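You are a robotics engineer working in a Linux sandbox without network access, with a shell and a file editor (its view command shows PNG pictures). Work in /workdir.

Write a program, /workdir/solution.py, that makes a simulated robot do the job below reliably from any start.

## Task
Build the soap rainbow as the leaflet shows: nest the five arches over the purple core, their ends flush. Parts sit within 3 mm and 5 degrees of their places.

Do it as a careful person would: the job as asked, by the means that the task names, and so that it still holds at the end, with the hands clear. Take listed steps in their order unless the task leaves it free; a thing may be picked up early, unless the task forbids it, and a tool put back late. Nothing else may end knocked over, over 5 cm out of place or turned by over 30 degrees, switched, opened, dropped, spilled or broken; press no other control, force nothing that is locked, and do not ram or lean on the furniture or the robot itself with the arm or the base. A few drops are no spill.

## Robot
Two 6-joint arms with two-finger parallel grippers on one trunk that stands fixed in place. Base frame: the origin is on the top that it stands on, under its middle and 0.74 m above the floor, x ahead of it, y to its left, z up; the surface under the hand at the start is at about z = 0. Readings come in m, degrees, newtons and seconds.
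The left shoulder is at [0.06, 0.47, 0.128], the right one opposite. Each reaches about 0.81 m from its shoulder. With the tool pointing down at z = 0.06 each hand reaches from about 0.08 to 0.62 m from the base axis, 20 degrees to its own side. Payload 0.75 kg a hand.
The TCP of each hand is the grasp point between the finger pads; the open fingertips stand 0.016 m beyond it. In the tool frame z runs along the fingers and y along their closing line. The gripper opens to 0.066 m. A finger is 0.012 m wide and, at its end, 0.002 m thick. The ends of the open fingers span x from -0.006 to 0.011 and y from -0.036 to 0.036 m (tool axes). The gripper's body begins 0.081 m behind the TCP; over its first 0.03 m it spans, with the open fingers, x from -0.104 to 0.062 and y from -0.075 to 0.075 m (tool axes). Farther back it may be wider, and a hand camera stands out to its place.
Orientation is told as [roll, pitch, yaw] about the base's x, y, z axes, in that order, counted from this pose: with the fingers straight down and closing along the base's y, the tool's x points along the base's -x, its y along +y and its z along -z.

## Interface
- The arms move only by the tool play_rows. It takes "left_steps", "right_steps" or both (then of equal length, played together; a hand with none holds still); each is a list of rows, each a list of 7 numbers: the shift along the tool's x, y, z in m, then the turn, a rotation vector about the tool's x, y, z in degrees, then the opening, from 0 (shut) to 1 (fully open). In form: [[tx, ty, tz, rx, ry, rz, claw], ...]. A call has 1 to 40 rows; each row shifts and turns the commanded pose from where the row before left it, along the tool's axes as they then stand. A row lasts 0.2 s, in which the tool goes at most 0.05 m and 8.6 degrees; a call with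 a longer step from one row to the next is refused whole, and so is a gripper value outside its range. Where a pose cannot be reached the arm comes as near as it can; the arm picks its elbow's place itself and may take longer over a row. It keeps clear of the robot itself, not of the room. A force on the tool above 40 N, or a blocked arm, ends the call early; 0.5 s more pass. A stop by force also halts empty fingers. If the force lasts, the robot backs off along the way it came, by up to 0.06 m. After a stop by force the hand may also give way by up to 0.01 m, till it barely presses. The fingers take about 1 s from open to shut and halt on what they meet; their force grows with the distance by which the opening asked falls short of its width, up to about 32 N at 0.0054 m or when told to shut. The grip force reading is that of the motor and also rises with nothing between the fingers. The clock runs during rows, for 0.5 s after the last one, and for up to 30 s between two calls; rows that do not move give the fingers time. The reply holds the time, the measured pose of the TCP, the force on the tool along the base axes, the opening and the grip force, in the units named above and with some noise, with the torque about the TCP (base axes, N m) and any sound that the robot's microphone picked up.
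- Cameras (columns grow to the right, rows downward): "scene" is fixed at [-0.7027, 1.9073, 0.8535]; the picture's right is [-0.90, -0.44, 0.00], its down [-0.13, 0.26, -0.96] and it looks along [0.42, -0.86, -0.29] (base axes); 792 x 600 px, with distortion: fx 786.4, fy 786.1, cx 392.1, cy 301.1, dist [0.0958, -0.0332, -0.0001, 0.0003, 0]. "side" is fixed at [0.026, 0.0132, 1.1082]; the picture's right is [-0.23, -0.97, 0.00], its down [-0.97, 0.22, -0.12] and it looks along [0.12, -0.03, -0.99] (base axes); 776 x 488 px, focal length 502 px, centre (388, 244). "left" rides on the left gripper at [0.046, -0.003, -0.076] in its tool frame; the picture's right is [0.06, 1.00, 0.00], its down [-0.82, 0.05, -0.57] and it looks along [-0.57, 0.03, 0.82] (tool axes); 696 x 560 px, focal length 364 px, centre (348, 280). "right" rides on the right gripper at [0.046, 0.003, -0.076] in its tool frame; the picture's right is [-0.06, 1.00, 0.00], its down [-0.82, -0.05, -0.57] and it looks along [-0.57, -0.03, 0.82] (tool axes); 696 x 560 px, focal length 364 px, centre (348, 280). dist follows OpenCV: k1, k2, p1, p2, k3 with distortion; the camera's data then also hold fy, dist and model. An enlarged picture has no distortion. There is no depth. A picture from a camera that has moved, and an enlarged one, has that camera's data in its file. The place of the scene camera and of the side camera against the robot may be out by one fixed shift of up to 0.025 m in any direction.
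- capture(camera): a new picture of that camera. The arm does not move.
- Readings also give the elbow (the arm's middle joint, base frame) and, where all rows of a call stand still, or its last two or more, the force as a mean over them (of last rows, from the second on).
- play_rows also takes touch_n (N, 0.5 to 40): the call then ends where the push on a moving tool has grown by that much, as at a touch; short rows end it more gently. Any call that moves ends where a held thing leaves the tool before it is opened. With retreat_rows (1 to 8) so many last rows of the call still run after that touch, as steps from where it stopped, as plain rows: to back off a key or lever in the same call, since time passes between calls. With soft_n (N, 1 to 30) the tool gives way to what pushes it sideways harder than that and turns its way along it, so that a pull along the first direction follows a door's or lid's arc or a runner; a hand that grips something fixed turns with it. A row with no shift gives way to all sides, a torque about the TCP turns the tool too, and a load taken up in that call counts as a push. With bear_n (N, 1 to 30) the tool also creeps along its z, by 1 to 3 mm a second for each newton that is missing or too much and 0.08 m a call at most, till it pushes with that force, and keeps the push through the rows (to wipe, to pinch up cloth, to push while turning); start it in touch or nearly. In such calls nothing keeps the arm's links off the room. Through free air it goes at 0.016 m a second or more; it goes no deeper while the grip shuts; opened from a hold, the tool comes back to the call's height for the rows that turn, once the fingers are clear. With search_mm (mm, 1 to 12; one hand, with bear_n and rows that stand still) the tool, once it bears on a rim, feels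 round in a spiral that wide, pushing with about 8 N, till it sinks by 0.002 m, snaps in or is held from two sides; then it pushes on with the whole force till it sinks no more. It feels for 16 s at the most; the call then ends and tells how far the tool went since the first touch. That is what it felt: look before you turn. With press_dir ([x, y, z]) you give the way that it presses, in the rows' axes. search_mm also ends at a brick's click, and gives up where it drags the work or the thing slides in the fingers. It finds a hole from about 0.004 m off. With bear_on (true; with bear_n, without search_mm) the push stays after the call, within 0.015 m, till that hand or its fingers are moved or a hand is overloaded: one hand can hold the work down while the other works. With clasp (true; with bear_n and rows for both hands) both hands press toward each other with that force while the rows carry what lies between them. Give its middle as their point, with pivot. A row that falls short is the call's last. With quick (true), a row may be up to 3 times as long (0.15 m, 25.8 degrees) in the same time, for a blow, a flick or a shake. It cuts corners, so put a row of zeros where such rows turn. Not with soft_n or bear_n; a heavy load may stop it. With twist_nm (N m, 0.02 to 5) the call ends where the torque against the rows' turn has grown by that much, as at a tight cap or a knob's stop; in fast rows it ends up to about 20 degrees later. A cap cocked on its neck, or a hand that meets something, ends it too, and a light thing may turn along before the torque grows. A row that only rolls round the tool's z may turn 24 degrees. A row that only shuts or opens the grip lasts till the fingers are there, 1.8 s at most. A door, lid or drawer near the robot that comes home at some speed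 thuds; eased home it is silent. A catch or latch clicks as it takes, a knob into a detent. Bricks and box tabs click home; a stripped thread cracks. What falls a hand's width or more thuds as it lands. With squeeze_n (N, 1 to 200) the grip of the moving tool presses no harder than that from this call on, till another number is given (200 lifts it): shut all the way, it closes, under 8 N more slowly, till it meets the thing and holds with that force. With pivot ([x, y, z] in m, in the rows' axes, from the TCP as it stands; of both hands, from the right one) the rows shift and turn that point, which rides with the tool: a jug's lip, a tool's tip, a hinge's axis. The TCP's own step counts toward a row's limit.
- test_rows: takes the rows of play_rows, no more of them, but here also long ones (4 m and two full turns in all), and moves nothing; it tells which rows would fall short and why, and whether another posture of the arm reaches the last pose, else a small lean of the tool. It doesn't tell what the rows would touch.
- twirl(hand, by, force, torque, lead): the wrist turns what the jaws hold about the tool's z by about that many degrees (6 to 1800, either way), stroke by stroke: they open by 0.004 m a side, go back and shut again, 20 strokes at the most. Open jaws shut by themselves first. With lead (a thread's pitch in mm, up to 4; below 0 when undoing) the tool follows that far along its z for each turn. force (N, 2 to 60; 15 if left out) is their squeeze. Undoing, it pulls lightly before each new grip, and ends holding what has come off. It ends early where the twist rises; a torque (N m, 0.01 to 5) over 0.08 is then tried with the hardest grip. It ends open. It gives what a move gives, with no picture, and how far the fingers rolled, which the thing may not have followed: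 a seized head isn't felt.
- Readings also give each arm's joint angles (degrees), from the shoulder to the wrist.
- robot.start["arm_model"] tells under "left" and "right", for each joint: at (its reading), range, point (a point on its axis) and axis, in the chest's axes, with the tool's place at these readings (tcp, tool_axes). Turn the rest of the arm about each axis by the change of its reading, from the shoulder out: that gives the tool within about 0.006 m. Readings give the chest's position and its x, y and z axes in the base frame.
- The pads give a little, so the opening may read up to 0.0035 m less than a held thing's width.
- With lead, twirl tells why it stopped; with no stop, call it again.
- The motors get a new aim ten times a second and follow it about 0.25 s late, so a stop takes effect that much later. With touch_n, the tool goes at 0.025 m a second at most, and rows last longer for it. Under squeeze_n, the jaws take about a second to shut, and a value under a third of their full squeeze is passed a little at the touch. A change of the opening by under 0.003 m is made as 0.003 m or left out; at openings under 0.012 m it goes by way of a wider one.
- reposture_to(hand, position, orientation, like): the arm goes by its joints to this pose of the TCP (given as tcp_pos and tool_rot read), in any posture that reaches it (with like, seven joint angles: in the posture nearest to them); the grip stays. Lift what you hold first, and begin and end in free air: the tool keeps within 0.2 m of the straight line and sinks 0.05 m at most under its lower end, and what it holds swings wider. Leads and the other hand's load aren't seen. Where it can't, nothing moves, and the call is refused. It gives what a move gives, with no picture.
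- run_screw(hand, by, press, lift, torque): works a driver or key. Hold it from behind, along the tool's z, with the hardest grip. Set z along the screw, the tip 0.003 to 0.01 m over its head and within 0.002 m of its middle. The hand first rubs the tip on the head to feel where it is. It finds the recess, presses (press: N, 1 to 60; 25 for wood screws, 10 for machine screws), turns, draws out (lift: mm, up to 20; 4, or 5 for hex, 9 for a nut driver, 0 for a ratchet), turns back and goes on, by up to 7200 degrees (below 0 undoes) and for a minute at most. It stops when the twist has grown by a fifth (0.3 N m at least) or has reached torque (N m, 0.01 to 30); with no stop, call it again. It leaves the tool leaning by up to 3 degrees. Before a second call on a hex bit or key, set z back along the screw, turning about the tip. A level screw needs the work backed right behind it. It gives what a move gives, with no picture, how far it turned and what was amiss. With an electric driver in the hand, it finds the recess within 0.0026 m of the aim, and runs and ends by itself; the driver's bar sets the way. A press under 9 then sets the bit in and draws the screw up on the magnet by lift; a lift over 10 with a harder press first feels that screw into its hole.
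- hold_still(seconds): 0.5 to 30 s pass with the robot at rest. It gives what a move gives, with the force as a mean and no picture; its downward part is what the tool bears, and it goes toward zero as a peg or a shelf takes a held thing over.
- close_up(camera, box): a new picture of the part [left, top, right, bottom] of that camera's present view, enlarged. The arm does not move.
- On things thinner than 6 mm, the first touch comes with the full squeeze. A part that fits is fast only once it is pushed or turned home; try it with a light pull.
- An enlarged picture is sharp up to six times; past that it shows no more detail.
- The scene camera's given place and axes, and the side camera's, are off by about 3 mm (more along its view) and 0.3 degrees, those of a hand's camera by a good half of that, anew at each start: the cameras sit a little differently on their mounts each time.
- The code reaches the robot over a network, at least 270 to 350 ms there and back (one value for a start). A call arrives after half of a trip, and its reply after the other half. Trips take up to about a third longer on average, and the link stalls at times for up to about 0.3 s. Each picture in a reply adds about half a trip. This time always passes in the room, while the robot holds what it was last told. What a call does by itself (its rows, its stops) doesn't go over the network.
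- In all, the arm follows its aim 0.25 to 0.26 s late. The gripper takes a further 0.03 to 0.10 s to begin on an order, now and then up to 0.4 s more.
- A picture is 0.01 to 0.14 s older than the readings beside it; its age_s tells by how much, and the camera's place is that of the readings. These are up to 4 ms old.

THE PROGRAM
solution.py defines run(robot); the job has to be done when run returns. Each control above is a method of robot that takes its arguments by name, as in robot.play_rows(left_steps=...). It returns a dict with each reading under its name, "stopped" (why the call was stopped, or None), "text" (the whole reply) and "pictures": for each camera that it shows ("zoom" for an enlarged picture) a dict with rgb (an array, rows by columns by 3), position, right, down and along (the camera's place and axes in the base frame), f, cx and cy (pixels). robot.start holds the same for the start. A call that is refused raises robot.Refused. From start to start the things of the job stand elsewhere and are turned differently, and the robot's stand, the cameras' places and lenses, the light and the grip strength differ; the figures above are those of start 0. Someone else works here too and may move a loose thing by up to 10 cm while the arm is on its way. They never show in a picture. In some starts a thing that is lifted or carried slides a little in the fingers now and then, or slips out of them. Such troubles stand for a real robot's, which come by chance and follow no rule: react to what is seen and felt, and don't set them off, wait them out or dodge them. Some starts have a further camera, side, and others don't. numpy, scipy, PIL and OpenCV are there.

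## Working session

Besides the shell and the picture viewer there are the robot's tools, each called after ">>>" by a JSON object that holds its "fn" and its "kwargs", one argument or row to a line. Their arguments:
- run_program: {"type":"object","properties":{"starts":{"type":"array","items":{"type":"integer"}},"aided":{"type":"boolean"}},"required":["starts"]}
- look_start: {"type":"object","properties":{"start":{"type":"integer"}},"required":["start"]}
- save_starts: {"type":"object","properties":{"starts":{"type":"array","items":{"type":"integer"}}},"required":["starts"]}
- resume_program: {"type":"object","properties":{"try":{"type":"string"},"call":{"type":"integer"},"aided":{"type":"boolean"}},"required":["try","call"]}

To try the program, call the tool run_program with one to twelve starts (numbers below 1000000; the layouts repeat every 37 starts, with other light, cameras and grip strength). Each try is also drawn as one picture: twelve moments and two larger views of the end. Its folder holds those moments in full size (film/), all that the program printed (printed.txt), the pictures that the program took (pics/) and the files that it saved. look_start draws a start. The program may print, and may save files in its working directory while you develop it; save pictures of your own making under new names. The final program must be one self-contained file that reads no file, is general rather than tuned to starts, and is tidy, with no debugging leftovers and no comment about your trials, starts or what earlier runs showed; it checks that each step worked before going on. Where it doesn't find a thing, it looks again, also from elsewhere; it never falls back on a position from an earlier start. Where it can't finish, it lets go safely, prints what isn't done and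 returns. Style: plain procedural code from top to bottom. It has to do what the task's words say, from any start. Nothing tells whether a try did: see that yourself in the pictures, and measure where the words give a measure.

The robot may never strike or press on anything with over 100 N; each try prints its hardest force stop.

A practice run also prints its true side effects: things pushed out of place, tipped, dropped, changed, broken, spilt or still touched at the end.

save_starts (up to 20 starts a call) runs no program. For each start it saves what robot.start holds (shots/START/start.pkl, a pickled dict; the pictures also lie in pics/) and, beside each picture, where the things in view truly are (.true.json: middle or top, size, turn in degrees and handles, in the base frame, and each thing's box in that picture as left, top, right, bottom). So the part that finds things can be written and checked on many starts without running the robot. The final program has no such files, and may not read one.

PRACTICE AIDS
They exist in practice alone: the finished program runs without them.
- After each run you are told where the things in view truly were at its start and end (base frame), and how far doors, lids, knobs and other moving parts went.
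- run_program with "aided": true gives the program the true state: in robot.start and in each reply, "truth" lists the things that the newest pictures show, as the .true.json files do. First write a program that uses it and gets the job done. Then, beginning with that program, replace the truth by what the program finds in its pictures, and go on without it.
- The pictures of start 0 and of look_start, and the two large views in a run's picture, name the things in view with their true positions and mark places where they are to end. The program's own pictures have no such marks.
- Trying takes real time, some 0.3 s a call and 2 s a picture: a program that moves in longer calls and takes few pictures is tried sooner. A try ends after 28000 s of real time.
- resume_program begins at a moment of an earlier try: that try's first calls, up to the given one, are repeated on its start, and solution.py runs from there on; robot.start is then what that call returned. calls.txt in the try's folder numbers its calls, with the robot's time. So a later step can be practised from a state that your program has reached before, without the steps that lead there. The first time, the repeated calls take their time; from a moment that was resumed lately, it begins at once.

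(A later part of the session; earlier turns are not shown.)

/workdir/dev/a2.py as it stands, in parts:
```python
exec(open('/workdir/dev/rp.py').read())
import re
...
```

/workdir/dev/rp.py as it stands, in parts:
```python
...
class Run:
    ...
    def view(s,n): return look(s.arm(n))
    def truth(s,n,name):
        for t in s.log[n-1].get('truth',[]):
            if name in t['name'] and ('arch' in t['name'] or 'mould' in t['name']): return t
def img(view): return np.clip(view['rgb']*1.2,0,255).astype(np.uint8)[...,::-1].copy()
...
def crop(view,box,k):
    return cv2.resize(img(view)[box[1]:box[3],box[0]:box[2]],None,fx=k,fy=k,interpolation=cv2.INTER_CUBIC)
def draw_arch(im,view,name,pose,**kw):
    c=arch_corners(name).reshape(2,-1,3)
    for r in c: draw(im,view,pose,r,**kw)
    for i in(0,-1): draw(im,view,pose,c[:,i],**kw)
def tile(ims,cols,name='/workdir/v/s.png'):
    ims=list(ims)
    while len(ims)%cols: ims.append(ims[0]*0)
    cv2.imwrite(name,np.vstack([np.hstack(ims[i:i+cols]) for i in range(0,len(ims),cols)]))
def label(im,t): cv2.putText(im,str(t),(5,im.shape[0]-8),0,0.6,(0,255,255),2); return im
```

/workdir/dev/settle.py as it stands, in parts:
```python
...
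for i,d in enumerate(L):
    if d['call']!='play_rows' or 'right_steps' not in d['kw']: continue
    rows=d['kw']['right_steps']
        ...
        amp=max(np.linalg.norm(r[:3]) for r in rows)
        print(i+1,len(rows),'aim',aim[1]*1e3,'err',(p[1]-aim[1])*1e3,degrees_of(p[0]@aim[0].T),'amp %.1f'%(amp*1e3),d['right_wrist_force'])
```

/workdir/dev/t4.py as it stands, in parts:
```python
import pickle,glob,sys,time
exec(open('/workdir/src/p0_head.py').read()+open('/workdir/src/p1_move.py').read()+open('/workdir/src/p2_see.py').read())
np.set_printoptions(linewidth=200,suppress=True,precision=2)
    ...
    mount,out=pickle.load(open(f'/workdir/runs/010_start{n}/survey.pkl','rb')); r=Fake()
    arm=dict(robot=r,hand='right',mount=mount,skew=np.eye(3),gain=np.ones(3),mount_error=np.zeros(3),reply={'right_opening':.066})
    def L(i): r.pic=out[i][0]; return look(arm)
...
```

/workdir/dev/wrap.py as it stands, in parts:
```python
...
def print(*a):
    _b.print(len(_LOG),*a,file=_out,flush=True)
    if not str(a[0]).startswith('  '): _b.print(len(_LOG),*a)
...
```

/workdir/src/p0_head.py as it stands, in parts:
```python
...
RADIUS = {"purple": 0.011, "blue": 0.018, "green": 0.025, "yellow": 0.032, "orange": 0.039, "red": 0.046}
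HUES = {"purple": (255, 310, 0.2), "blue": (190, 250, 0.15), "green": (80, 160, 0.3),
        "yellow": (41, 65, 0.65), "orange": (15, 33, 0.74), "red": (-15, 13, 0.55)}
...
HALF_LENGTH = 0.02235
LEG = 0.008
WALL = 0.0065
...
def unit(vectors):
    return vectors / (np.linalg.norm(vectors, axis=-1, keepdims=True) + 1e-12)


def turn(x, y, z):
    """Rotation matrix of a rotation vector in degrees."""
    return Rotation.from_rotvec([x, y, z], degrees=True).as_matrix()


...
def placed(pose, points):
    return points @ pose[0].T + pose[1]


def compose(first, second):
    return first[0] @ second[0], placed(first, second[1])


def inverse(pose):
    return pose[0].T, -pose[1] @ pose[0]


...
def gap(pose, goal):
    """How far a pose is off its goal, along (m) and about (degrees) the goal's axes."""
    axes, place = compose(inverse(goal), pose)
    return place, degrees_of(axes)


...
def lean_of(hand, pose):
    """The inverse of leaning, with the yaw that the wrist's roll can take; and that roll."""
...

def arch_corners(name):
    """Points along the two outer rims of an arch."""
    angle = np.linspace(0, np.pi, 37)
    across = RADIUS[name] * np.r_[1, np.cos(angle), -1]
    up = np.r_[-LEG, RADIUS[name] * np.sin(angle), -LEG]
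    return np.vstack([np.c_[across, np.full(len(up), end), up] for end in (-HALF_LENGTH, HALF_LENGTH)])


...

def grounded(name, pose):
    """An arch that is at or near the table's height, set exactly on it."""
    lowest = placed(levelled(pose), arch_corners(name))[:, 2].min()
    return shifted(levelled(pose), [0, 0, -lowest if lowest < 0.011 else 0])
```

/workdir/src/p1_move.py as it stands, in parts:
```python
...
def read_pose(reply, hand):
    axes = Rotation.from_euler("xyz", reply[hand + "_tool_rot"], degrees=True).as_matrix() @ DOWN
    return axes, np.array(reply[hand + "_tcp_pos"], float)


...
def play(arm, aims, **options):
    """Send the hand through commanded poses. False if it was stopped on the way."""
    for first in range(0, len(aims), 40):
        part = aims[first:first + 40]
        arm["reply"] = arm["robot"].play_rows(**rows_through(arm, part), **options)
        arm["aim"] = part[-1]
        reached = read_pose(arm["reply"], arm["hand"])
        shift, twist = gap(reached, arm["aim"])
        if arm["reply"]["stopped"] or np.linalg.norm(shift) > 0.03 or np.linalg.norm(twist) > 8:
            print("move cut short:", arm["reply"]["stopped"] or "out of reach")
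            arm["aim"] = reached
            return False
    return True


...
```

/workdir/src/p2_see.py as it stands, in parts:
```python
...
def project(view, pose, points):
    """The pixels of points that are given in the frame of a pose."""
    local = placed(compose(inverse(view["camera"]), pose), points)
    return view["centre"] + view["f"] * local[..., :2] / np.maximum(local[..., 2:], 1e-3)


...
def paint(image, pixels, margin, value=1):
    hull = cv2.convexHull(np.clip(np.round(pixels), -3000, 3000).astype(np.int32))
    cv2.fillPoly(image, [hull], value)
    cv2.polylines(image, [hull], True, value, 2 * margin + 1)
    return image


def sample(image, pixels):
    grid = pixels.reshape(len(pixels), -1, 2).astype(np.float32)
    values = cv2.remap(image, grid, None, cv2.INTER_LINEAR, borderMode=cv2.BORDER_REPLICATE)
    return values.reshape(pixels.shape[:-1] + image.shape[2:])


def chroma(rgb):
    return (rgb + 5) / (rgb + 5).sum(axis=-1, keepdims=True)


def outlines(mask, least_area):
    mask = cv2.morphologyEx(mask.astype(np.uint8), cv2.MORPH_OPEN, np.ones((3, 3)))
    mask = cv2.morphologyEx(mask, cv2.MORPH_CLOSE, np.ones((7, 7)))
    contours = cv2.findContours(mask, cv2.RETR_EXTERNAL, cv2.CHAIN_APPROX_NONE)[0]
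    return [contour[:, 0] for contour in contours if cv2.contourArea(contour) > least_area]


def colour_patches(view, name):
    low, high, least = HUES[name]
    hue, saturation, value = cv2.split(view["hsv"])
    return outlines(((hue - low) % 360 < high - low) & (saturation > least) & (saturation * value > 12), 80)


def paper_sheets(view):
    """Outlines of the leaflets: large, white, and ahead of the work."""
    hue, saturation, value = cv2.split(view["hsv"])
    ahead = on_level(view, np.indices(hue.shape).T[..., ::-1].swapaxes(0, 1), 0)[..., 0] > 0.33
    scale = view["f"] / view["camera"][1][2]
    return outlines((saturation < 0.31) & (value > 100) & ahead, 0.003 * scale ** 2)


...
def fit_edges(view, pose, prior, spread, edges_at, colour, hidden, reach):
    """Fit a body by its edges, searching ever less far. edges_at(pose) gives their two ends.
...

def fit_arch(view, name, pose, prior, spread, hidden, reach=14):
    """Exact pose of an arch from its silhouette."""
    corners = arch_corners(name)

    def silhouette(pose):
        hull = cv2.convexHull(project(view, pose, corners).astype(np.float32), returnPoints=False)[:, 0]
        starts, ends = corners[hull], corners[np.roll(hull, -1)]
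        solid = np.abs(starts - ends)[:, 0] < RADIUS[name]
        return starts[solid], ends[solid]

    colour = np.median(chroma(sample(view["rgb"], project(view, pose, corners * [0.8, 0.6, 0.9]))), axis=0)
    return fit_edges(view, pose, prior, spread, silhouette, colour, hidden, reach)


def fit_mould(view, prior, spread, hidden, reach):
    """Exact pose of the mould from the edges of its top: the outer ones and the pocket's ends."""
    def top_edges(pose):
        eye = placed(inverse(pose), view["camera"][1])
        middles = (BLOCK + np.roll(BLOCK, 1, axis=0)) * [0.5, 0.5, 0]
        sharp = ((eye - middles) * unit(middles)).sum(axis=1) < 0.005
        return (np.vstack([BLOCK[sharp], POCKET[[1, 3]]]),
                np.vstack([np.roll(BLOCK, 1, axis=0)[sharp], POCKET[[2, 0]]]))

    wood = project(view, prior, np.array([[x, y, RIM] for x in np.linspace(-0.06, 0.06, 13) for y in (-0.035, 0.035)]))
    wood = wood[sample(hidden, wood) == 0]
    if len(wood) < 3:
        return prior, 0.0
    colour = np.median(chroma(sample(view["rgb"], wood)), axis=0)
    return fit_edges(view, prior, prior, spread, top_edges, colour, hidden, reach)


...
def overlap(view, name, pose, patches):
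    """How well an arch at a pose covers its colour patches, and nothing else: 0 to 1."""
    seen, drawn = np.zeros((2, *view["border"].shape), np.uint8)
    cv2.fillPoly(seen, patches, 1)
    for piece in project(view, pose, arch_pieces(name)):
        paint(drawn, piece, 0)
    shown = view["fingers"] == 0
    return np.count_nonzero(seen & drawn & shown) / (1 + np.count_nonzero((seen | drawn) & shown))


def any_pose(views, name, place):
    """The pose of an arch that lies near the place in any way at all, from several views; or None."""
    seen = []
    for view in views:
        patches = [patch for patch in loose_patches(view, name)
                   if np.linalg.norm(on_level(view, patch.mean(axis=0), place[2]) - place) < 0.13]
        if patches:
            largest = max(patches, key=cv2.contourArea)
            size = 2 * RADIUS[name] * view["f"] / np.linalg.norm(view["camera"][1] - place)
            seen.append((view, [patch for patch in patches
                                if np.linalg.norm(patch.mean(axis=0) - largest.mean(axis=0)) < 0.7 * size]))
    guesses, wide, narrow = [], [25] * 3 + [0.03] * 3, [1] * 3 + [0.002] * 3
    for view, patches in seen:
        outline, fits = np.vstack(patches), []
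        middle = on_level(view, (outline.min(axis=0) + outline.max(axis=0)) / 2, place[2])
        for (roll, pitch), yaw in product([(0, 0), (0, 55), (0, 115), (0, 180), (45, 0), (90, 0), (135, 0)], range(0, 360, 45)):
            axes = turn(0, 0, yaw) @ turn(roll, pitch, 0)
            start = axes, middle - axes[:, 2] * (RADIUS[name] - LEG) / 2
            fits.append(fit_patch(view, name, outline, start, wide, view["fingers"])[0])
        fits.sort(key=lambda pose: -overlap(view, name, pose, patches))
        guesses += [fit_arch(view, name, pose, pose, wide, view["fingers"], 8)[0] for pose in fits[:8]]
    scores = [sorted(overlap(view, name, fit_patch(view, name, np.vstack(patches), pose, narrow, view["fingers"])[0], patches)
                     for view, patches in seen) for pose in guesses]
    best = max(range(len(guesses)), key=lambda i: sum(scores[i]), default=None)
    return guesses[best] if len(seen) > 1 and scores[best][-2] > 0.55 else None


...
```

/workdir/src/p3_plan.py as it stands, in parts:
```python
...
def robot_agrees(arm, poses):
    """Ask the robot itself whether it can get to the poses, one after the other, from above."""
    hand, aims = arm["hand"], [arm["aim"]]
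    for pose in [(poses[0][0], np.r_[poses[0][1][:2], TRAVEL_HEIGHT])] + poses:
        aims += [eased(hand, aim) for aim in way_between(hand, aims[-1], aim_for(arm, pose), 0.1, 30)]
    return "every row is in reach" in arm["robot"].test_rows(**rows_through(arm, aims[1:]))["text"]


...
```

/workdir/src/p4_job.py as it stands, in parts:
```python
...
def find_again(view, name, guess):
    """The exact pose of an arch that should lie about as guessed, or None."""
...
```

```bash
cd /workdir && cat > dev/a1.py <<'EOF'
exec(open('/workdir/dev/rp.py').read())
ims=[]
for run,n in (('014_start20',424),('014_start20',475),('014_start2',166),('014_start2',241),('014_start7',136),('014_start20',192)):
    r=Run(run); ims.append(label(crop(r.view(n),(100,0,600,460),1.0),n))
    for k in range(n-2,n+3):
        d=r.log[k]
        if d['call']=='play_rows': print(run,k+1,d['right_opening'],d['right_finger_force'],d['right_wrist_force'],len(d['kw']['right_steps']),(d['stopped'] or '')[:20],d.get('sound'),d['text'][-100:].replace('\n','|') if d['stopped'] else '')
tile(ims,3)
EOF
python3 dev/a1.py | cut -c1-250; sed -n '/^41[0-9] /,$p' runs/014_start20/dev.txt | grep -v "again\|held" | cut -c1-170 | head -60
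```

```text
014_start20 423 0.0448 17.4 [1.1, 3.8, -0.3] 7  None 
014_start20 426 0.0448 17.4 [-2.2, -9.9, -4.4] 3  None 
014_start20 427 0.0 0.0 [2.8, 7.2, 0.5] 6 stopped in row 6 (ri None pped in row 6 (right hand): the held thing left the tool; the commanded pose is now the measured one
014_start20 474 0.0444 17.4 [0.4, 2.5, -0.3] 7  None 
014_start20 476 0.0444 17.4 [0.8, 4.5, -4.5] 9  None 
014_start20 477 0.0 18.5 [-2.5, -6.9, -2.5] 18 stopped in row 13 (r None ped in row 13 (right hand): the held thing left the tool; the commanded pose is now the measured one
014_start20 478 0.066 0.0 [-0.6, -2.6, -0.6] 7  None 
014_start2 165 0.0444 18.8 [-2.8, 0.3, 0.0] 7  None 
014_start2 167 0.0444 18.9 [-0.3, -0.5, -6.2] 9  None 
014_start2 168 0.0004 0.0 [1.6, 1.4, 0.2] 14 stopped in row 9 (ri None pped in row 9 (right hand): the held thing left the tool; the commanded pose is now the measured one
014_start2 169 0.066 0.0 [3.1, 2.3, 0.0] 7  None 
014_start2 240 0.0445 18.8 [1.1, -1.5, -0.9] 27  None 
014_start2 242 0.0113 0.1 [-0.4, 0.3, -1.1] 33 stopped in row 10 (r None ped in row 10 (right hand): the held thing left the tool; the commanded pose is now the measured one
014_start2 244 0.0 25.2 [-0.1, -0.6, -5.2] 5  None 
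014_start7 135 0.0445 18.8 [-1.1, -3.7, -2.3] 28  None 
014_start7 137 0.0025 0.0 [-0.7, -2.4, -0.4] 29 stopped in row 13 (r None ped in row 13 (right hand): the held thing left the tool; the commanded pose is now the measured one
014_start7 138 0.0661 0.0 [0.7, 0.9, 0.7] 7  None 
014_start7 139 0.0661 0.0 [0.3, 0.9, -4.9] 6  None 
014_start20 191 0.0446 17.3 [2.2, 2.4, -1.1] 28  None 
014_start20 193 0.0092 0.0 [-1.9, -3.6, -0.8] 28 stopped in row 7 (ri None pped in row 7 (right hand): the held thing left the tool; the commanded pose is now the measured one
014_start20 195 0.0 17.6 [-0.5, -1.1, -6.5] 4  None 
411    left orange [ 1.9 -0.8  0.7] [0.2 0.7 0. ]
412   grip red ('move', 38, 'lean', [8.0, -2.0, 163.0], 'd', [-0.0, 0.14, 0.99], 'close', [0.0, 1.0, -0.1], 1.0)
425   spot red (2, [240.0, 39.0, 8.0], 'yaw180 up[0.0, 0.0, 1.0]', [8.0, 1.0, 181.0])
429 The red arch is not where it should be; looking for it.
438   any red ([251.0, 64.0, 30.0], 'yaw-1 up[0.05, -0.01, 1.0]') ([0.236, 0.068, 0.027], 1.0, 0)
439   grip red ('move', 32, 'lean', [4.0, -0.0, 179.0], 'd', [-0.0, -0.07, 1.0], 'close', [-0.0, -1.0, -0.1], 1.0)
455   spot red (1, [240.0, 39.0, 8.0], 'yaw0 up[0.0, 0.0, 1.0]', [4.0, -1.0, 180.0])
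463   grip red ('nest', 0, 'lean', [0.0, 0.0, 180.0], 'd', [-0.0, -0.0, 1.0], 'close', [-0.0, -1.0, 0.0], 1.0)
479 The red arch is not where it should be; looking for it.
488   any red None ([0.325, 0.049, 0.027], -33.0, 169)
502   survey {'red': [322.0, 79.0]} leaflet [1000.0, 440.0, 444.0, 448.0, 456.0, 466.0]
503   grip red ('twist', 85, 'lean', [13.0, -9.0, 147.0], 'd', [-0.0, 0.28, 0.96], 'close', [0.0, 1.0, -0.3], 1.0)
505 The red arch is not where it should be; looking for it.
514   any red None ([0.325, 0.049, 0.027], -33.0, 169)
528   survey {'red': [344.0, 71.0]} leaflet [1000.0, 440.0, 444.0, 449.0, 457.0, 469.0]
529   grip red ('twist', 85, 'lean', [14.0, -8.0, 149.0], 'd', [-0.0, 0.28, 0.96], 'close', [0.0, 1.0, -0.3], 1.0)
532   grip red ('move', 37, 'lean', [7.0, -4.0, 147.0], 'd', [-0.0, 0.14, 0.99], 'close', [0.0, 1.0, -0.1], 1.0)
534 The red arch is not where it should be; looking for it.
543   any red ([336.0, 41.0, 29.0], 'yaw145 up[-0.25, 0.0, -0.97]') ([0.325, 0.049, 0.027], -33.0, 169)
544   grip red ('move', 330, 'lean', [31.0, -35.0, 61.0], 'd', [-0.0, -0.71, -0.71], 'close', [1.0, 0.0, -0.0], 0.4)
557   spot red (12, [360.0, -341.0, 22.0], 'yaw-150 up[0.0, -1.0, 0.0]', [-38.0, -23.0, 120.0])
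566   grip red ('move', 134, 'lean', [33.0, 31.0, -47.0], 'd', [-0.16, -0.71, 0.69], 'close', [-1.0, 0.0, -0.2], 0.4)
568 The red arch is not where it should be; looking for it.
577   any red ([381.0, -351.0, 27.0], 'yaw36 up[0.01, 0.98, 0.22]') ([0.374, -0.353, 0.023], 33.0, 90)
578   grip red ('move', 132, 'lean', [20.0, 26.0, -42.0], 'd', [0.16, 0.71, 0.69], 'close', [1.0, -0.0, -0.2], 0.4)
580 The red arch is not where it should be; looking for it.
589   any red ([378.0, -352.0, 26.0], 'yaw29 up[-0.03, 0.98, 0.2]') ([0.374, -0.353, 0.023], 33.0, 90)
590   grip red ('move', 132, 'lean', [23.0, 25.0, -49.0], 'd', [0.16, 0.71, 0.69], 'close', [1.0, -0.0, -0.2], 0.4)
592 The red arch is not where it should be; looking for it.
601   any red ([377.0, -349.0, 23.0], 'yaw32 up[-0.05, 1.0, 0.02]') ([0.374, -0.353, 0.023], 33.0, 90)
602   grip red ('move', 132, 'lean', [32.0, 32.0, -45.0], 'd', [0.16, 0.71, 0.69], 'close', [1.0, -0.0, -0.2], 0.4)
609 The red arch is not where it should be; looking for it.
618   any red ([386.0, -354.0, 28.0], 'yaw32 up[0.05, 1.0, 0.05]') ([0.374, -0.353, 0.023], 33.0, 90)
619   grip red ('move', 132, 'lean', [32.0, 32.0, -45.0], 'd', [0.16, 0.71, 0.69], 'close', [1.0, -0.0, -0.2], 0.4)
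626 The red arch is not where it should be; looking for it.
635   any red ([386.0, -354.0, 27.0], 'yaw32 up[0.05, 1.0, 0.05]') ([0.374, -0.353, 0.023], 33.0, 90)
636   grip red ('move', 132, 'lean', [32.0, 32.0, -45.0], 'd', [0.16, 0.71, 0.69], 'close', [1.0, -0.0, -0.2], 0.4)
644 The red arch is not where it should be; looking for it.
653   any red ([387.0, -354.0, 27.0], 'yaw32 up[0.05, 1.0, 0.05]') ([0.374, -0.353, 0.023], 33.0, 90)
654   grip red ('move', 132, 'lean', [32.0, 32.0, -45.0], 'd', [0.16, 0.71, 0.69], 'close', [1.0, -0.0, -0.2], 0.4)
669   spot red None
672 The red arch is not where it should be; looking for it.
681   any red ([378.0, -364.0, 26.0], 'yaw23 up[-0.03, 0.98, 0.21]') ([0.374, -0.365, 0.023], 25.0, 90)
682   grip red ('move', 132, 'lean', [25.0, 23.0, -56.0], 'd', [0.16, 0.71, 0.69], 'close', [1.0, -0.0, -0.2], 0.4)
689 The red arch is not where it should be; looking for it.
698   any red ([376.0, -362.0, 23.0], 'yaw26 up[-0.15, 0.99, 0.02]') ([0.374, -0.366, 0.023], 25.0, 90)
698 Not done: red not nested.
699   cpu 55.864059067999996
```

View /workdir/v/s.png

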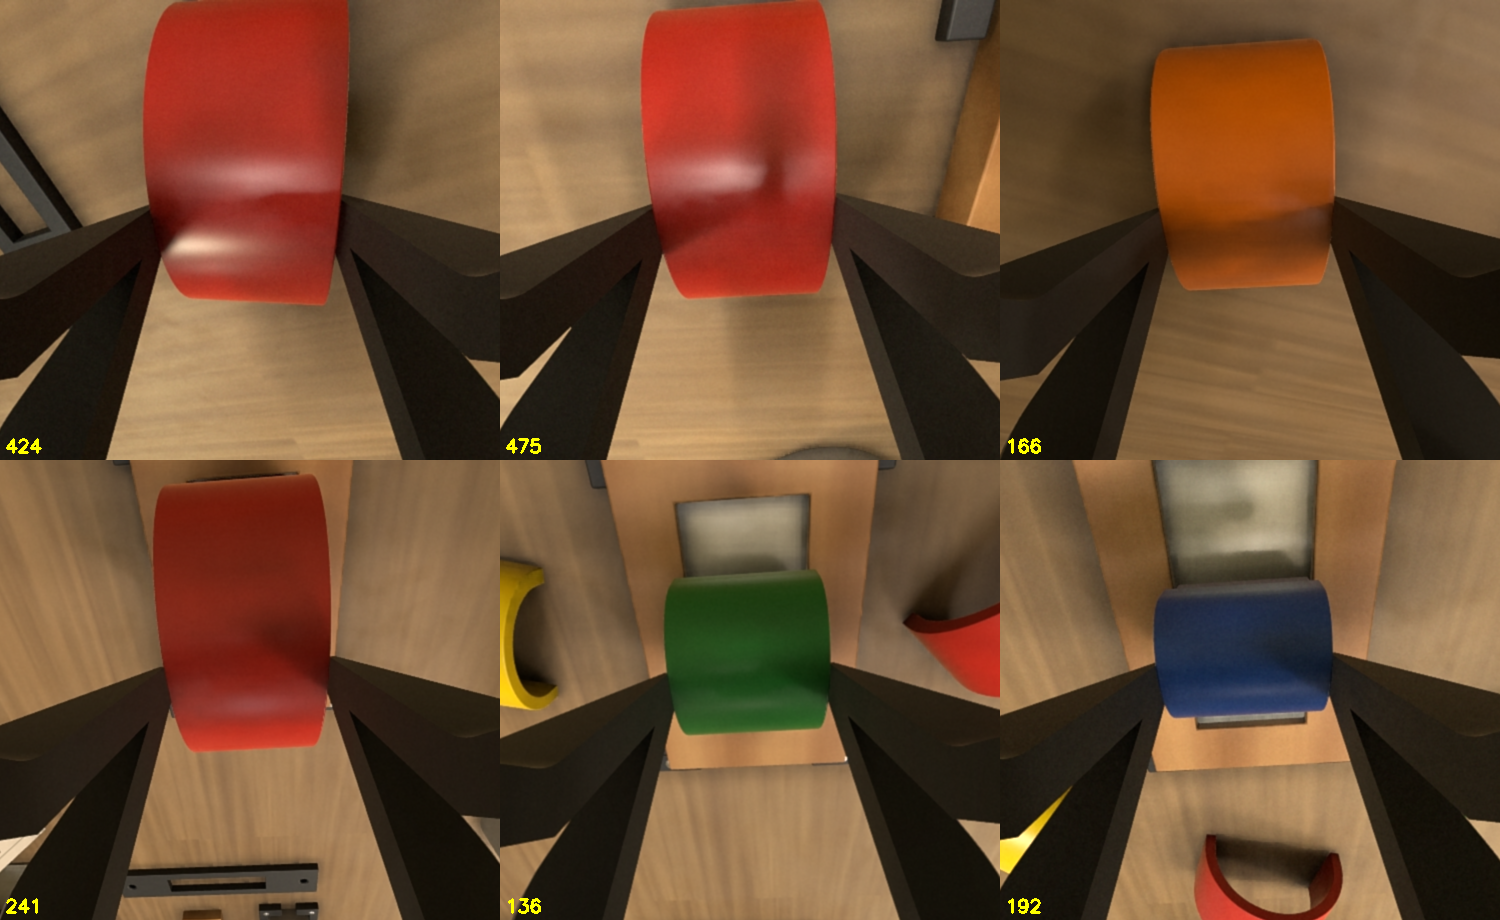

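```bash
cd /workdir && sed -n '/^566 /,/^672 /p' runs/014_start20/dev.txt | grep  "again\|held" | cut -c1-150; cat > dev/a1.py <<'EOF'
exec(open('/workdir/dev/rp.py').read())
r=Run('014_start20')
c=[n for n in r.caps if 566<=n<=610]; print(c)
tile([label(cv2.resize(img(r.view(n)),(464,373)),n) for n in c[:16]],4)
EOF
python3 dev/a1.py
```

```text
568   again red None ([0.374, -0.353, 0.023], 33.0, 90)
580   again red None ([0.374, -0.353, 0.023], 33.0, 90)
592   again red None ([0.374, -0.353, 0.023], 33.0, 90)
604   again red ([381.0, -341.0, 19.0], 'yaw36 up[0.1, 0.99, 0.07]') ([0.374, -0.353, 0.023], 33.0, 90)
607   again red None ([0.374, -0.353, 0.023], 33.0, 90)
621   again red ([385.0, -346.0, 29.0], 'yaw31 up[0.09, 1.0, -0.01]') ([0.374, -0.353, 0.023], 33.0, 90)
624   again red None ([0.374, -0.353, 0.023], 33.0, 90)
638   again red ([385.0, -346.0, 29.0], 'yaw32 up[0.09, 1.0, -0.01]') ([0.374, -0.353, 0.023], 33.0, 90)
642   again red None ([0.374, -0.353, 0.023], 33.0, 90)
656   again red ([385.0, -346.0, 29.0], 'yaw32 up[0.09, 1.0, -0.01]') ([0.374, -0.353, 0.023], 33.0, 90)
659   again red ([381.0, -350.0, 26.0], 'yaw22 up[-0.07, 1.0, -0.03]') ([0.374, -0.353, 0.023], 33.0, 90)
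661   again red ([379.0, -351.0, 25.0], 'yaw33 up[-0.01, 1.0, -0.03]') ([0.375, -0.352, 0.023], 33.0, 90)
663   again red ([378.0, -355.0, 27.0], 'yaw29 up[0.03, 1.0, -0.0]') ([0.374, -0.355, 0.023], 33.0, 90)
665   again red ([377.0, -356.0, 25.0], 'yaw31 up[0.01, 1.0, -0.01]') ([0.374, -0.357, 0.023], 33.0, 90)
667   again red ([375.0, -360.0, 25.0], 'yaw27 up[-0.0, 1.0, -0.02]') ([0.373, -0.36, 0.023], 33.0, 90)
669   held red ([1.3, -0.9, 5.3], [1.7, -0.3, 0.7]) 0.0086 ([0.374, -0.365, 0.023], 24.0, 90)
[568, 573, 575, 577, 580, 585, 587, 589, 592, 597, 599, 601, 604, 607]
```

View /workdir/v/s.png

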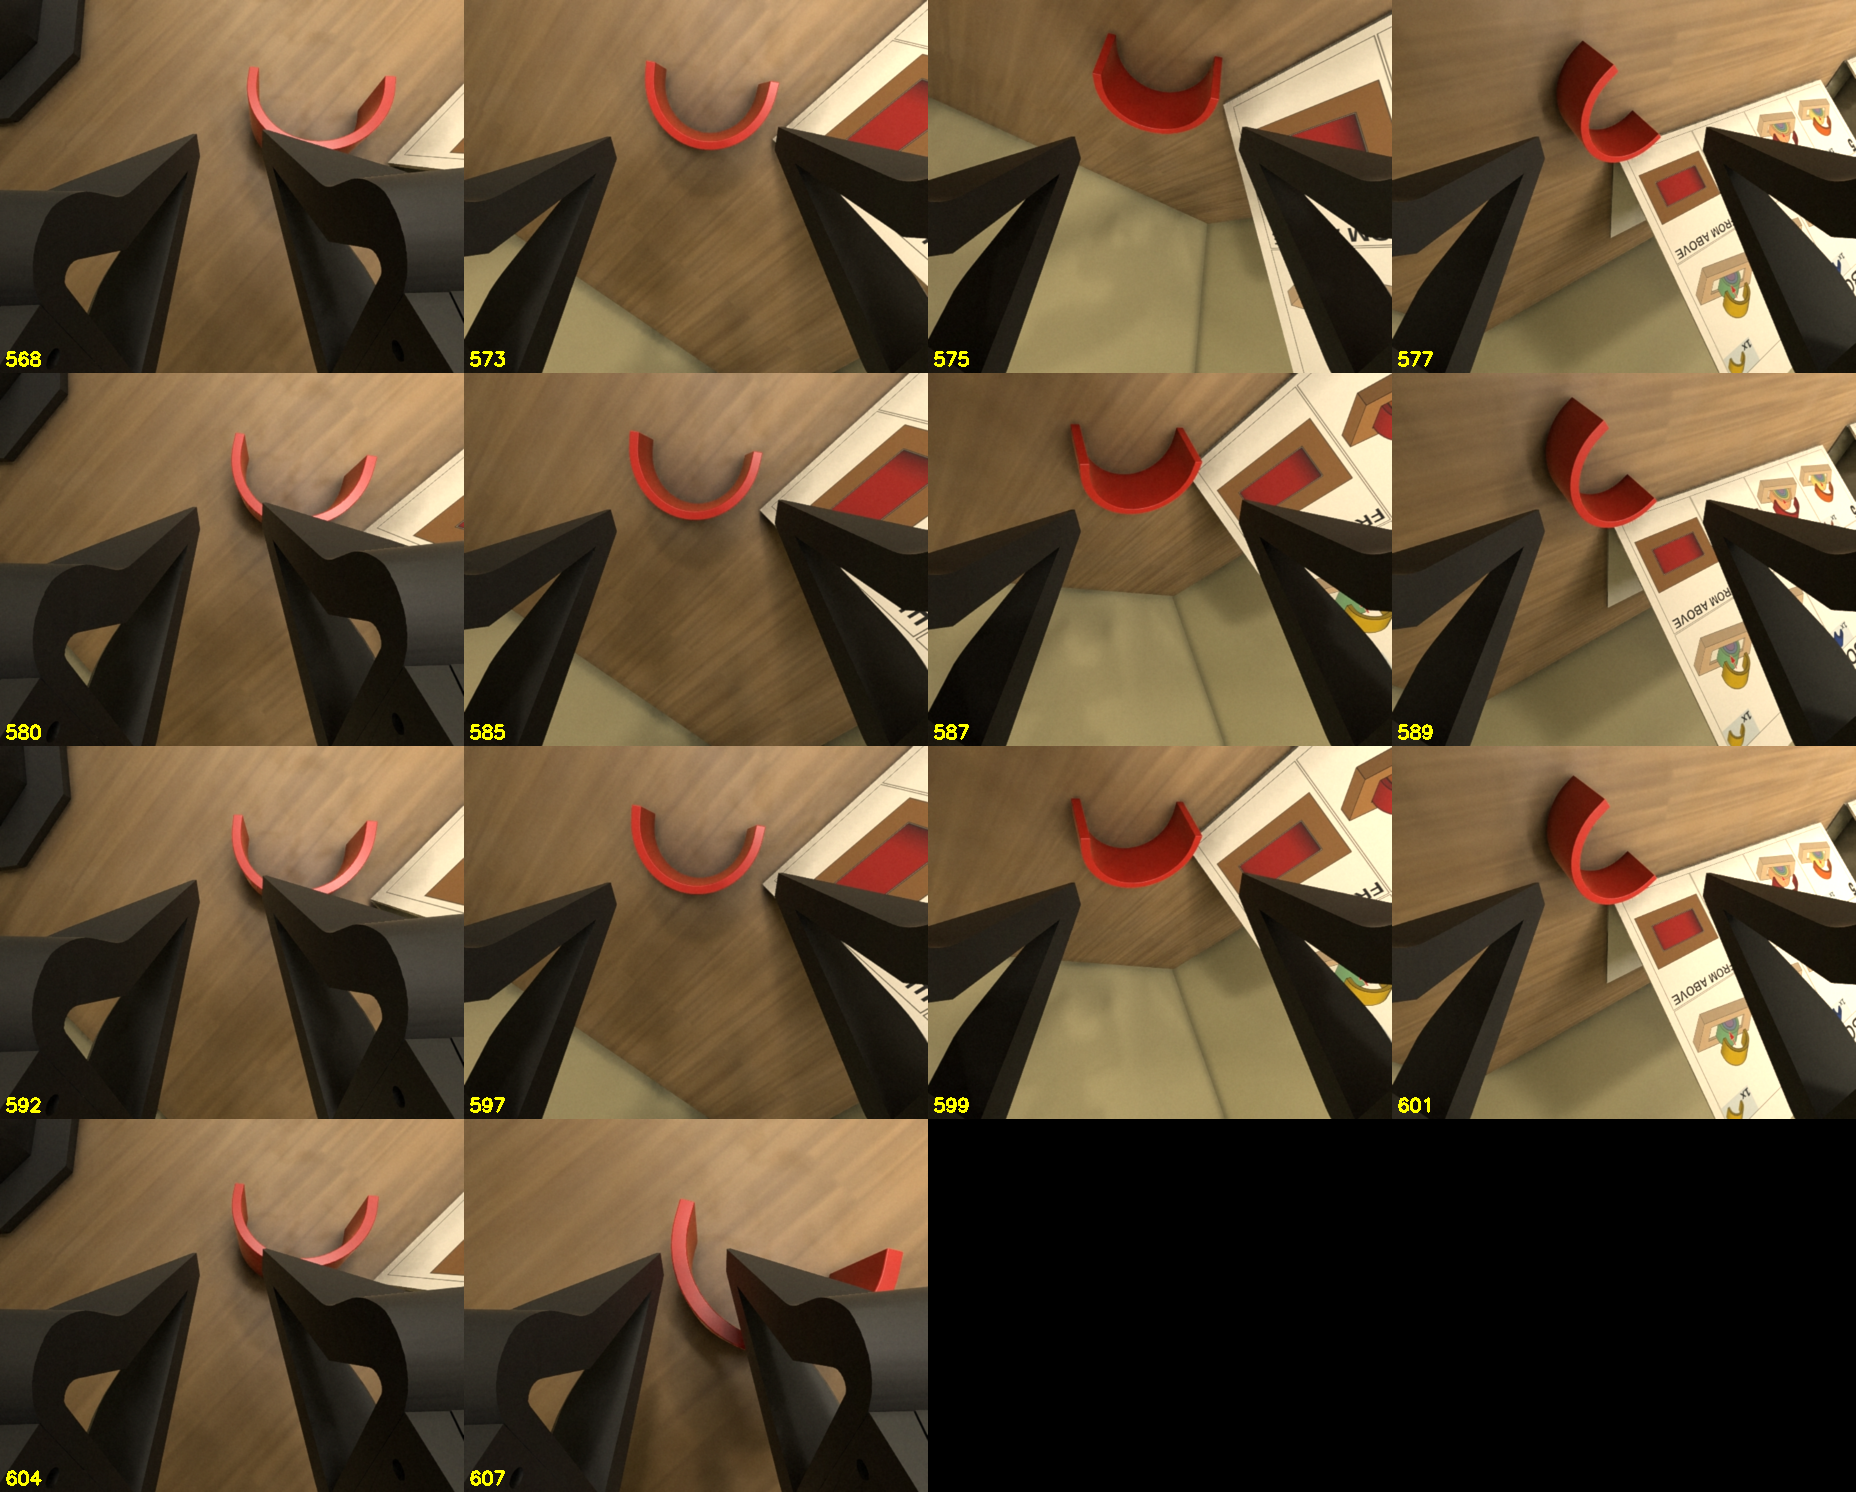

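```bash
cd /workdir && head -12 runs/014_start26/dev.txt | cut -c1-220; cat > dev/a1.py <<'EOF'
exec(open('/workdir/dev/rp.py').read())
r=Run('014_start26')
aim=None
k=0
for i,d in enumerate(r.log[:70]):
    if d['call']=='play_rows': aim=read_pose(d,'right')
    if d['call']=='test_rows':
        p=aim
        for row in d['kw']['right_steps']: p=compose(p,(turn(*row[3:6]),np.array(row[:3])))
        print(i+1,len(d['kw']['right_steps']),p[1]*1e3,lean_of('right',p)[0].round(),d['text'][:230].replace('\n','|')); k+=1
        if k>16: break
EOF
python3 dev/a1.py; cat dev/plan_all.py; cat dev/arches.py | cut -c1-300; ls shots | head -50 | tr '\n' ' '
```

```text
12   mould [190.7, -199.6, 28.5] [-0.0, 0.0, 89.9] skew [-0.6, 0.0, -2.6] mount [0.4, -0.5, 1.2]
26   survey {'blue': [26.0, -322.0], 'green': [82.0, -76.0], 'yellow': [197.0, -338.0], 'orange': [273.0, -361.0], 'red': [324.0, -191.0]} leaflet [395.0, 391.0, 388.0, 385.0, 385.0, 385.0]
48   grip blue None
48 The blue arch is not where it should be; looking for it.
57   any blue ([19.0, -318.0, 5.0], 'yaw157 up[-0.55, -0.01, 0.83]') ([0.027, -0.32, 0.013], -22.0, 0)
57   grip blue None
57 The blue arch is not where it should be; looking for it.
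66   any blue ([22.0, -316.0, 9.0], 'yaw156 up[-0.64, -0.03, 0.77]') ([0.027, -0.32, 0.013], -22.0, 0)
66   grip blue None
66 The blue arch is not where it should be; looking for it.
75   any blue ([19.0, -319.0, 2.0], 'yaw159 up[-0.49, 0.02, 0.87]') ([0.027, -0.32, 0.013], -22.0, 0)
75   grip blue None
27 9 [  30.09 -319.08   31.15] [  2.  43. 183.] right hand would fall short: row 4, 5, 6, 7, 8, 9 (row 4: the arm would meet the robot's body; short by 0.005 m and 0.0 degrees; no clear posture reaches the last pose from here; it does with the tool turned by [-22.0, -2.0, 20.0]
28 10 [  26.85 -317.65   29.99] [ -8.  25. 202.] right hand would fall short: row 6, 7, 8, 9, 10 (row 6: the arm would meet the robot's body; short by 0.051 m and 7.0 degrees; no clear posture reaches the last pose from here; it does with the tool turned by [-26.0, 12.0, 10.0] d
29 10 [  32.9  -320.12   27.49] [-8. 25. 22.] right hand would fall short: row 6, 7, 8, 9, 10 (row 6: the arm would meet the robot's body; short by 0.058 m and 7.0 degrees; no clear posture reaches the last pose from here)
30 10 [  27.61 -317.96   30.08] [ -6.  31. 196.] right hand would fall short: row 6, 7, 8, 9, 10 (row 6: the arm would meet the robot's body; short by 0.054 m and 6.0 degrees; no clear posture reaches the last pose from here; it does with the tool turned by [-23.0, 15.0, 12.0] d
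31 10 [  26.85 -317.65   29.99] [ -8.  25. 202.] right hand would fall short: row 6, 7, 8, 9, 10 (row 6: the arm would meet the robot's body; short by 0.051 m and 7.0 degrees; no clear posture reaches the last pose from here; it does with the tool turned by [-26.0, 12.0, 10.0] d
32 10 [  32.9  -320.12   27.49] [-8. 25. 22.] right hand would fall short: row 6, 7, 8, 9, 10 (row 6: the arm would meet the robot's body; short by 0.058 m and 7.0 degrees; no clear posture reaches the last pose from here)
33 9 [  30.09 -319.08   31.15] [  2.  43. 183.] right hand would fall short: row 4, 5, 6, 7, 8, 9 (row 4: the arm would meet the robot's body; short by 0.005 m and 0.0 degrees; no clear posture reaches the last pose from here; it does with the tool turned by [-22.0, -2.0, 20.0]
34 10 [  27.61 -317.96   30.08] [ -6.  31. 196.] right hand would fall short: row 6, 7, 8, 9, 10 (row 6: the arm would meet the robot's body; short by 0.054 m and 6.0 degrees; no clear posture reaches the last pose from here; it does with the tool turned by [-23.0, 15.0, 12.0] d
35 10 [  28.38 -318.28   30.08] [ -4.  38. 192.] right hand would fall short: row 6, 7, 8, 9, 10 (row 6: the arm would meet the robot's body; short by 0.057 m and 4.0 degrees; no clear posture reaches the last pose from here; it does with the tool turned by [-20.0, 17.0, 14.0] d
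36 10 [  28.38 -318.28   30.08] [ -4.  38. 192.] right hand would fall short: row 6, 7, 8, 9, 10 (row 6: the arm would meet the robot's body; short by 0.057 m and 4.0 degrees; no clear posture reaches the last pose from here; it does with the tool turned by [-20.0, 17.0, 14.0] d
37 9 [  29.15 -318.59   29.97] [ -2.  44. 190.] right hand would fall short: row 4, 5, 6, 7, 8, 9 (row 4: the arm would meet the robot's body; short by 0.004 m and 0.0 degrees; no clear posture reaches the last pose from here; it does with the tool turned by [-21.0, -5.0, 20.0]
38 9 [  29.15 -318.59   29.97] [ -2.  44. 190.] right hand would fall short: row 4, 5, 6, 7, 8, 9 (row 4: the arm would meet the robot's body; short by 0.004 m and 0.0 degrees; no clear posture reaches the last pose from here; it does with the tool turned by [-21.0, -5.0, 20.0]
39 10 [  27.54 -318.04   28.82] [ -8.  39. 199.] right hand would fall short: row 6, 7, 8, 9, 10 (row 6: the arm would meet the robot's body; short by 0.056 m and 2.0 degrees; no clear posture reaches the last pose from here; it does with the tool turned by [-22.0, 14.0, 15.0] d
40 10 [  33.34 -320.29   26.81] [-6. 31. 16.] right hand would fall short: row 6, 7, 8, 9, 10 (row 6: the arm would meet the robot's body; short by 0.059 m and 6.0 degrees; no clear posture reaches the last pose from here)
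41 10 [  27.54 -318.04   28.82] [ -8.  39. 199.] right hand would fall short: row 6, 7, 8, 9, 10 (row 6: the arm would meet the robot's body; short by 0.056 m and 2.0 degrees; no clear posture reaches the last pose from here; it does with the tool turned by [-22.0, 14.0, 15.0] d
42 10 [  28.17 -318.3    28.83] [ -7.  45. 197.] right hand would fall short: row 5, 6, 7, 8, 9, 10 (row 5: the arm would meet the robot's body; short by 0.003 m and 0.0 degrees; no clear posture reaches the last pose from here; it does with the tool turned by [-20.0, -7.0, 21.0
43 10 [  33.34 -320.29   26.81] [-6. 31. 16.] right hand would fall short: row 6, 7, 8, 9, 10 (row 6: the arm would meet the robot's body; short by 0.059 m and 6.0 degrees; no clear posture reaches the last pose from here)
import sys,json,numpy as np
sys.path.insert(0,'.'); sys.path.insert(0,'dev')
import final as F
from final import *
from arches import ARCHES
F.robot_agrees=lambda arm,poses:True
F.tool_pose=lambda arm:arm['pose']
def things(s):
    out={}
    for c in('scene','side','right','left'):
        try: d=json.load(open(f'shots/{s}/pics/000_{c}.true.json'))
        except: continue
        for t in (d if isinstance(d,list) else d.get('truth',d.get('things'))): out[t['name']]=t
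    return out
import time
for s in map(int,sys.argv[1:]) if len(sys.argv)>1 else range(37):
    T=things(s); m=T['rainbow mould']['centre'] if 'rainbow mould' in T else [T['soap stamp body']['centre'][0]+.023,T['soap stamp body']['centre'][1]-.46]
    world={'mould':(turn(0,0,90),np.array([m[0],m[1],CORE_HEIGHT])),'top':'purple','leaflet':np.full((1,CELLS),m[0]+.2),
           'arches':{n:(turn(0,0,yaw),np.array([x,y,LEG])) for k,n,x,y,h,yaw in ARCHES if k==s}}
    arm={'pose':(leaning(0,0,90),np.array([.24,-.1,.1])),'hand':'right','sag':np.array([.002,-.002,-.004,0,0,0]),'skew':np.eye(3)}; line=[]
    for n in LAYERS[1:]:
        steps=[]
        for k in range(4):
            c=choose_grip(arm,world,n)
            if c is None: steps.append(f'NONE{np.round(world["arches"][n][1][:2],3)}'); break
            if c['use']=='nest':
                if c['cost']>12: steps.append('sq%.0f'%c['cost'])
                break
            arm['pose']=c['poses'][0]; side=abs(c['pose'][0][0,1])>.9
            if c['use']=='twist':
                world['arches'][n]=twist_of(world['arches'][n],arm['pose'])[-1][1]; steps.append('tw%.0f/%.0f'%(c['cost'],np.degrees(np.arcsin(abs(c['pose'][0][2,1]))))); continue
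            sp=choose_spot(arm,world,n,c,inverse(c['pose']))
            steps.append(('S' if side else 'e')+'%.0f'%c['cost']+('/%.0f'%sp['cost'] if sp else ' NOSPOT'))
            if sp is None: break
            world['arches'][n]=sp['spot']
        if steps: line.append(n[0]+' '+' '.join(steps))
        del world['arches'][n]; world['top']=n
    print(s,'; '.join(line),flush=True)
ARCHES=[(0, 'blue', 0.262, -0.398, 0.026, -132.0), (0, 'green', 0.233, -0.004, 0.033, 147.0), (0, 'yellow', 0.106, -0.208, 0.04, 40.0), (0, 'orange', 0.202, -0.299, 0.047, 97.0), (0, 'red', 0.351, 0.053, 0.054, -174.0), (1, 'blue', 0.162, -0.231, 0.026, -173.0), (1, 'green', 0.328, -0.105, 0.033, -9
0 1 10 11 12 13 14 15 16 17 18 19 2 20 21 22 23 24 25 26 27 28 29 3 30 31 32 33 34 35 36 4 5 6 7 8 9 
```

View /workdir/runs/014_start26/pics/000_scene.png

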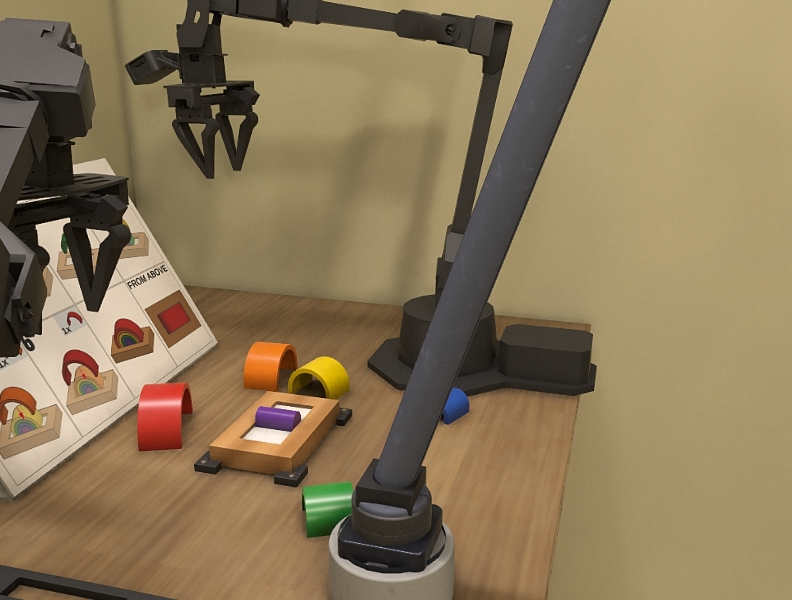

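```bash
cd /workdir && cp -r src src_v2 && python3 - <<'EOF'
import re
p=open('src/p0_head.py').read()
old=p[p.index('def arch_corners(name):'):p.index('def grounded(')]
new='''def arch_corners(name, inset=0.0):
    """Points along the two outer rims of an arch; with the wall as inset, along the inner ones."""
    angle = np.linspace(0, np.pi, 37)
    across = (RADIUS[name] - inset) * np.r_[1, np.cos(angle), -1]
    up = np.r_[-LEG, (RADIUS[name] - inset) * np.sin(angle), -LEG]
    return np.vstack([np.c_[across, np.full(len(up), end), up] for end in (-HALF_LENGTH, HALF_LENGTH)])


def arch_pieces(name):
    """An arch cut into convex pieces, each given by its eight corners."""
    rims = np.vstack([arch_corners(name, inset).reshape(2, -1, 3) for inset in (0, WALL)])[:, np.r_[0, 1:38:3, 38]]
    return np.vstack([rims[:, :-1], rims[:, 1:]]).swapaxes(0, 1)


def arch_outline(name, eye):
    """The edges, as starts and ends, at which an arch turns away from an eye in its frame."""
    outer, inner = (arch_corners(name, inset).reshape(2, -1, 3) for inset in (0, WALL))
    one, other = np.hstack([outer, inner[:, ::-1]])
    after = np.roll(np.arange(len(one)), -1)
    facets = (np.cross(one[after] - one, eye - one)[:, 1] > 0).astype(int)
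    sense = np.r_[facets - (eye[1] < -HALF_LENGTH), facets - (eye[1] > HALF_LENGTH), facets - np.roll(facets, 1)]
    starts, ends = np.vstack([one, other[after], other]), np.vstack([one[after], other, one])
    return np.vstack([starts[sense > 0], ends[sense < 0]]), np.vstack([ends[sense > 0], starts[sense < 0]])


'''
p=p.replace(old,new); open('src/p0_head.py','w').write(p)
EOF
cat > dev/a1.py <<'EOF'
exec(open('/workdir/dev/rp.py').read())
r=Run('014_start20')
ims=[]
for n,pose in ((573,None),(577,None),(69,None)):
    v=r.view(n); name='red' if n>100 else 'blue'
    t=r.truth(n,name); 
    R=turn(0,0,33)@turn(-90,0,0) if n>100 else turn(0,0,90)
    pose=R,np.array(t['centre'])-R[:,2]*(RADIUS[name]-LEG)/2
    s,e=arch_outline(name,placed(inverse(pose),v['camera'][1]))
    im=img(v)
    a,b=project(v,pose,s),project(v,pose,e); nrm=unit(b-a)[:,::-1]*[1,-1]
    for p,q,m in zip(a,b,nrm):
        cv2.line(im,tuple(p.astype(int)),tuple(q.astype(int)),(0,255,255)); c=(p+q)/2
        cv2.line(im,tuple(c.astype(int)),tuple((c+8*m).astype(int)),(0,255,0))
    ims.append(im[:360,130:560])
tile(ims,3)
EOF
python3 dev/a1.py
```

```text
(no output)
```

View /workdir/v/s.png

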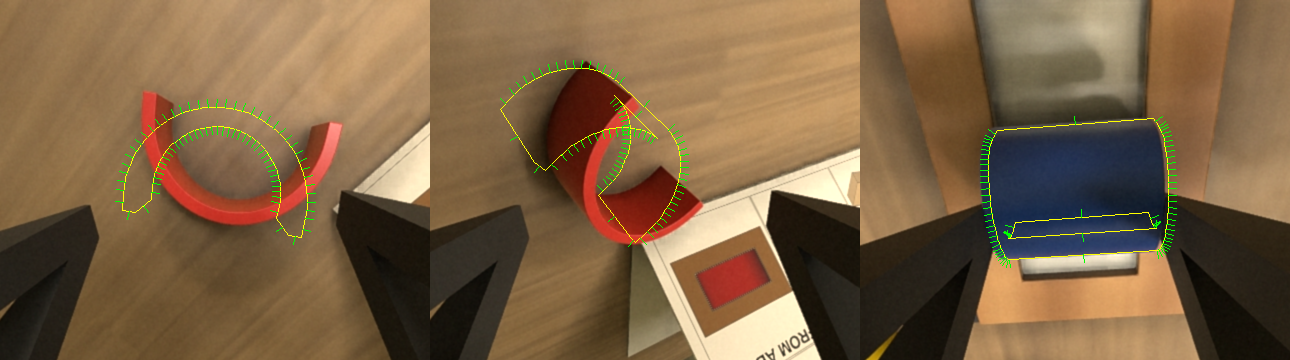

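```bash
cd /workdir && python3 - <<'EOF'
p=open('src/p2_see.py').read()
old=p[p.index('def fit_arch('):p.index('def fit_mould(')]
new='''def silhouette(view, name, pose, margin=0):
    image = np.zeros_like(view["border"])
    for piece in project(view, pose, arch_pieces(name)):
        paint(image, piece, margin)
    return image


def fit_arch(view, name, pose, prior, spread, hidden, reach=14):
    """Exact pose of an arch from its outline against the background."""
    def outline(pose):
        cuts = np.linspace(*arch_outline(name, placed(inverse(pose), view["camera"][1])), 6)
        starts, ends = cuts[:-1].reshape(-1, 3), cuts[1:].reshape(-1, 3)
        first, last = project(view, pose, starts), project(view, pose, ends)
        outside = (first + last) / 2 + 4 * unit(last - first)[:, ::-1] * [1, -1]
        free = sample(silhouette(view, name, pose), outside) == 0
        return starts[free], ends[free]

    own = view["rgb"][(silhouette(view, name, pose, 4) > 0) & coloured(view, name)]
    if len(own) < 30:
        return pose, 0.0
    return fit_edges(view, pose, prior, spread, outline, np.median(chroma(own), axis=0), hidden, reach)


'''
p=p.replace(old,new)
old=p[p.index('def colour_patches('):p.index('def paper_sheets(')]
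new='''def coloured(view, name):
    """The pixels that have the colour of a part."""
    if name not in view:
        low, high, least = HUES[name]
        hue, saturation, value = cv2.split(view["hsv"])
        view[name] = ((hue - low) % 360 < high - low) & (saturation > least) & (saturation * value > 12)
    return view[name]


def colour_patches(view, name):
    return outlines(coloured(view, name), 80)


'''
p=p.replace(old,new)
old=p[p.index('    seen, drawn = np.zeros'):p.index('def any_pose(')]
new='''    seen, drawn = cv2.fillPoly(np.zeros_like(view["border"]), patches, 1), silhouette(view, name, pose)
    shown = view["fingers"] == 0
    return np.count_nonzero(seen & drawn & shown) / (1 + np.count_nonzero((seen | drawn) & shown))


'''
p=p.replace(old,new)
open('src/p2_see.py','w').write(p)
EOF
cat > dev/a1.py <<'EOF'
exec(open('/workdir/dev/rp.py').read())
r=Run('014_start20')
ims=[]
for n in (568,580,592,604,607,624,642,659,661,663,667,669):
    v=r.view(n); name='red'
    t=r.truth(n,name); 
    R=turn(0,0,t['yaw'])@turn(90,0,0)
    pose=R,np.array(t['centre'])-R[:,2]*(RADIUS[name]-LEG)/2
    t0=time.time(); f=find_again(v,name,pose); dt=time.time()-t0
    im=img(v); 
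    im[coloured(v,name)&(np.indices(im.shape[:2]).sum(0)%4==0)]=255
    draw_arch(im,v,name,pose,col=(255,0,0))
    if f: draw_arch(im,v,name,f); print(n,gap(f,pose)[0]*1e3,gap(f,pose)[1],round(dt,2))
    else: print(n,None)
    ims.append(label(im[20:400,230:696].copy(),n))
tile(ims,4)
EOF
python3 dev/a1.py
```

```text
568 [13.11  7.19  1.18] [ 0.8 -2.1  5.7] 0.07
580 [11.1   3.35 -1.64] [-0.01 -1.27  4.64] 0.07
592 [11.7   3.76 -1.13] [-0.26 -1.18  4.75] 0.07
604 [12.76  6.14  0.58] [ 0.87 -1.96  5.57] 0.06
607 [ 6.07 -1.95 -1.06] [ 2.04 -4.88  4.67] 0.07
624 None
642 None
659 None
661 [5.59 6.54 1.98] [ 0.21 -2.93  5.26] 0.07
663 [5.55 6.28 2.06] [ 0.57 -3.02  5.07] 0.07
667 [4.15 3.2  2.1 ] [-0.68 -3.61  2.22] 0.08
669 None
```

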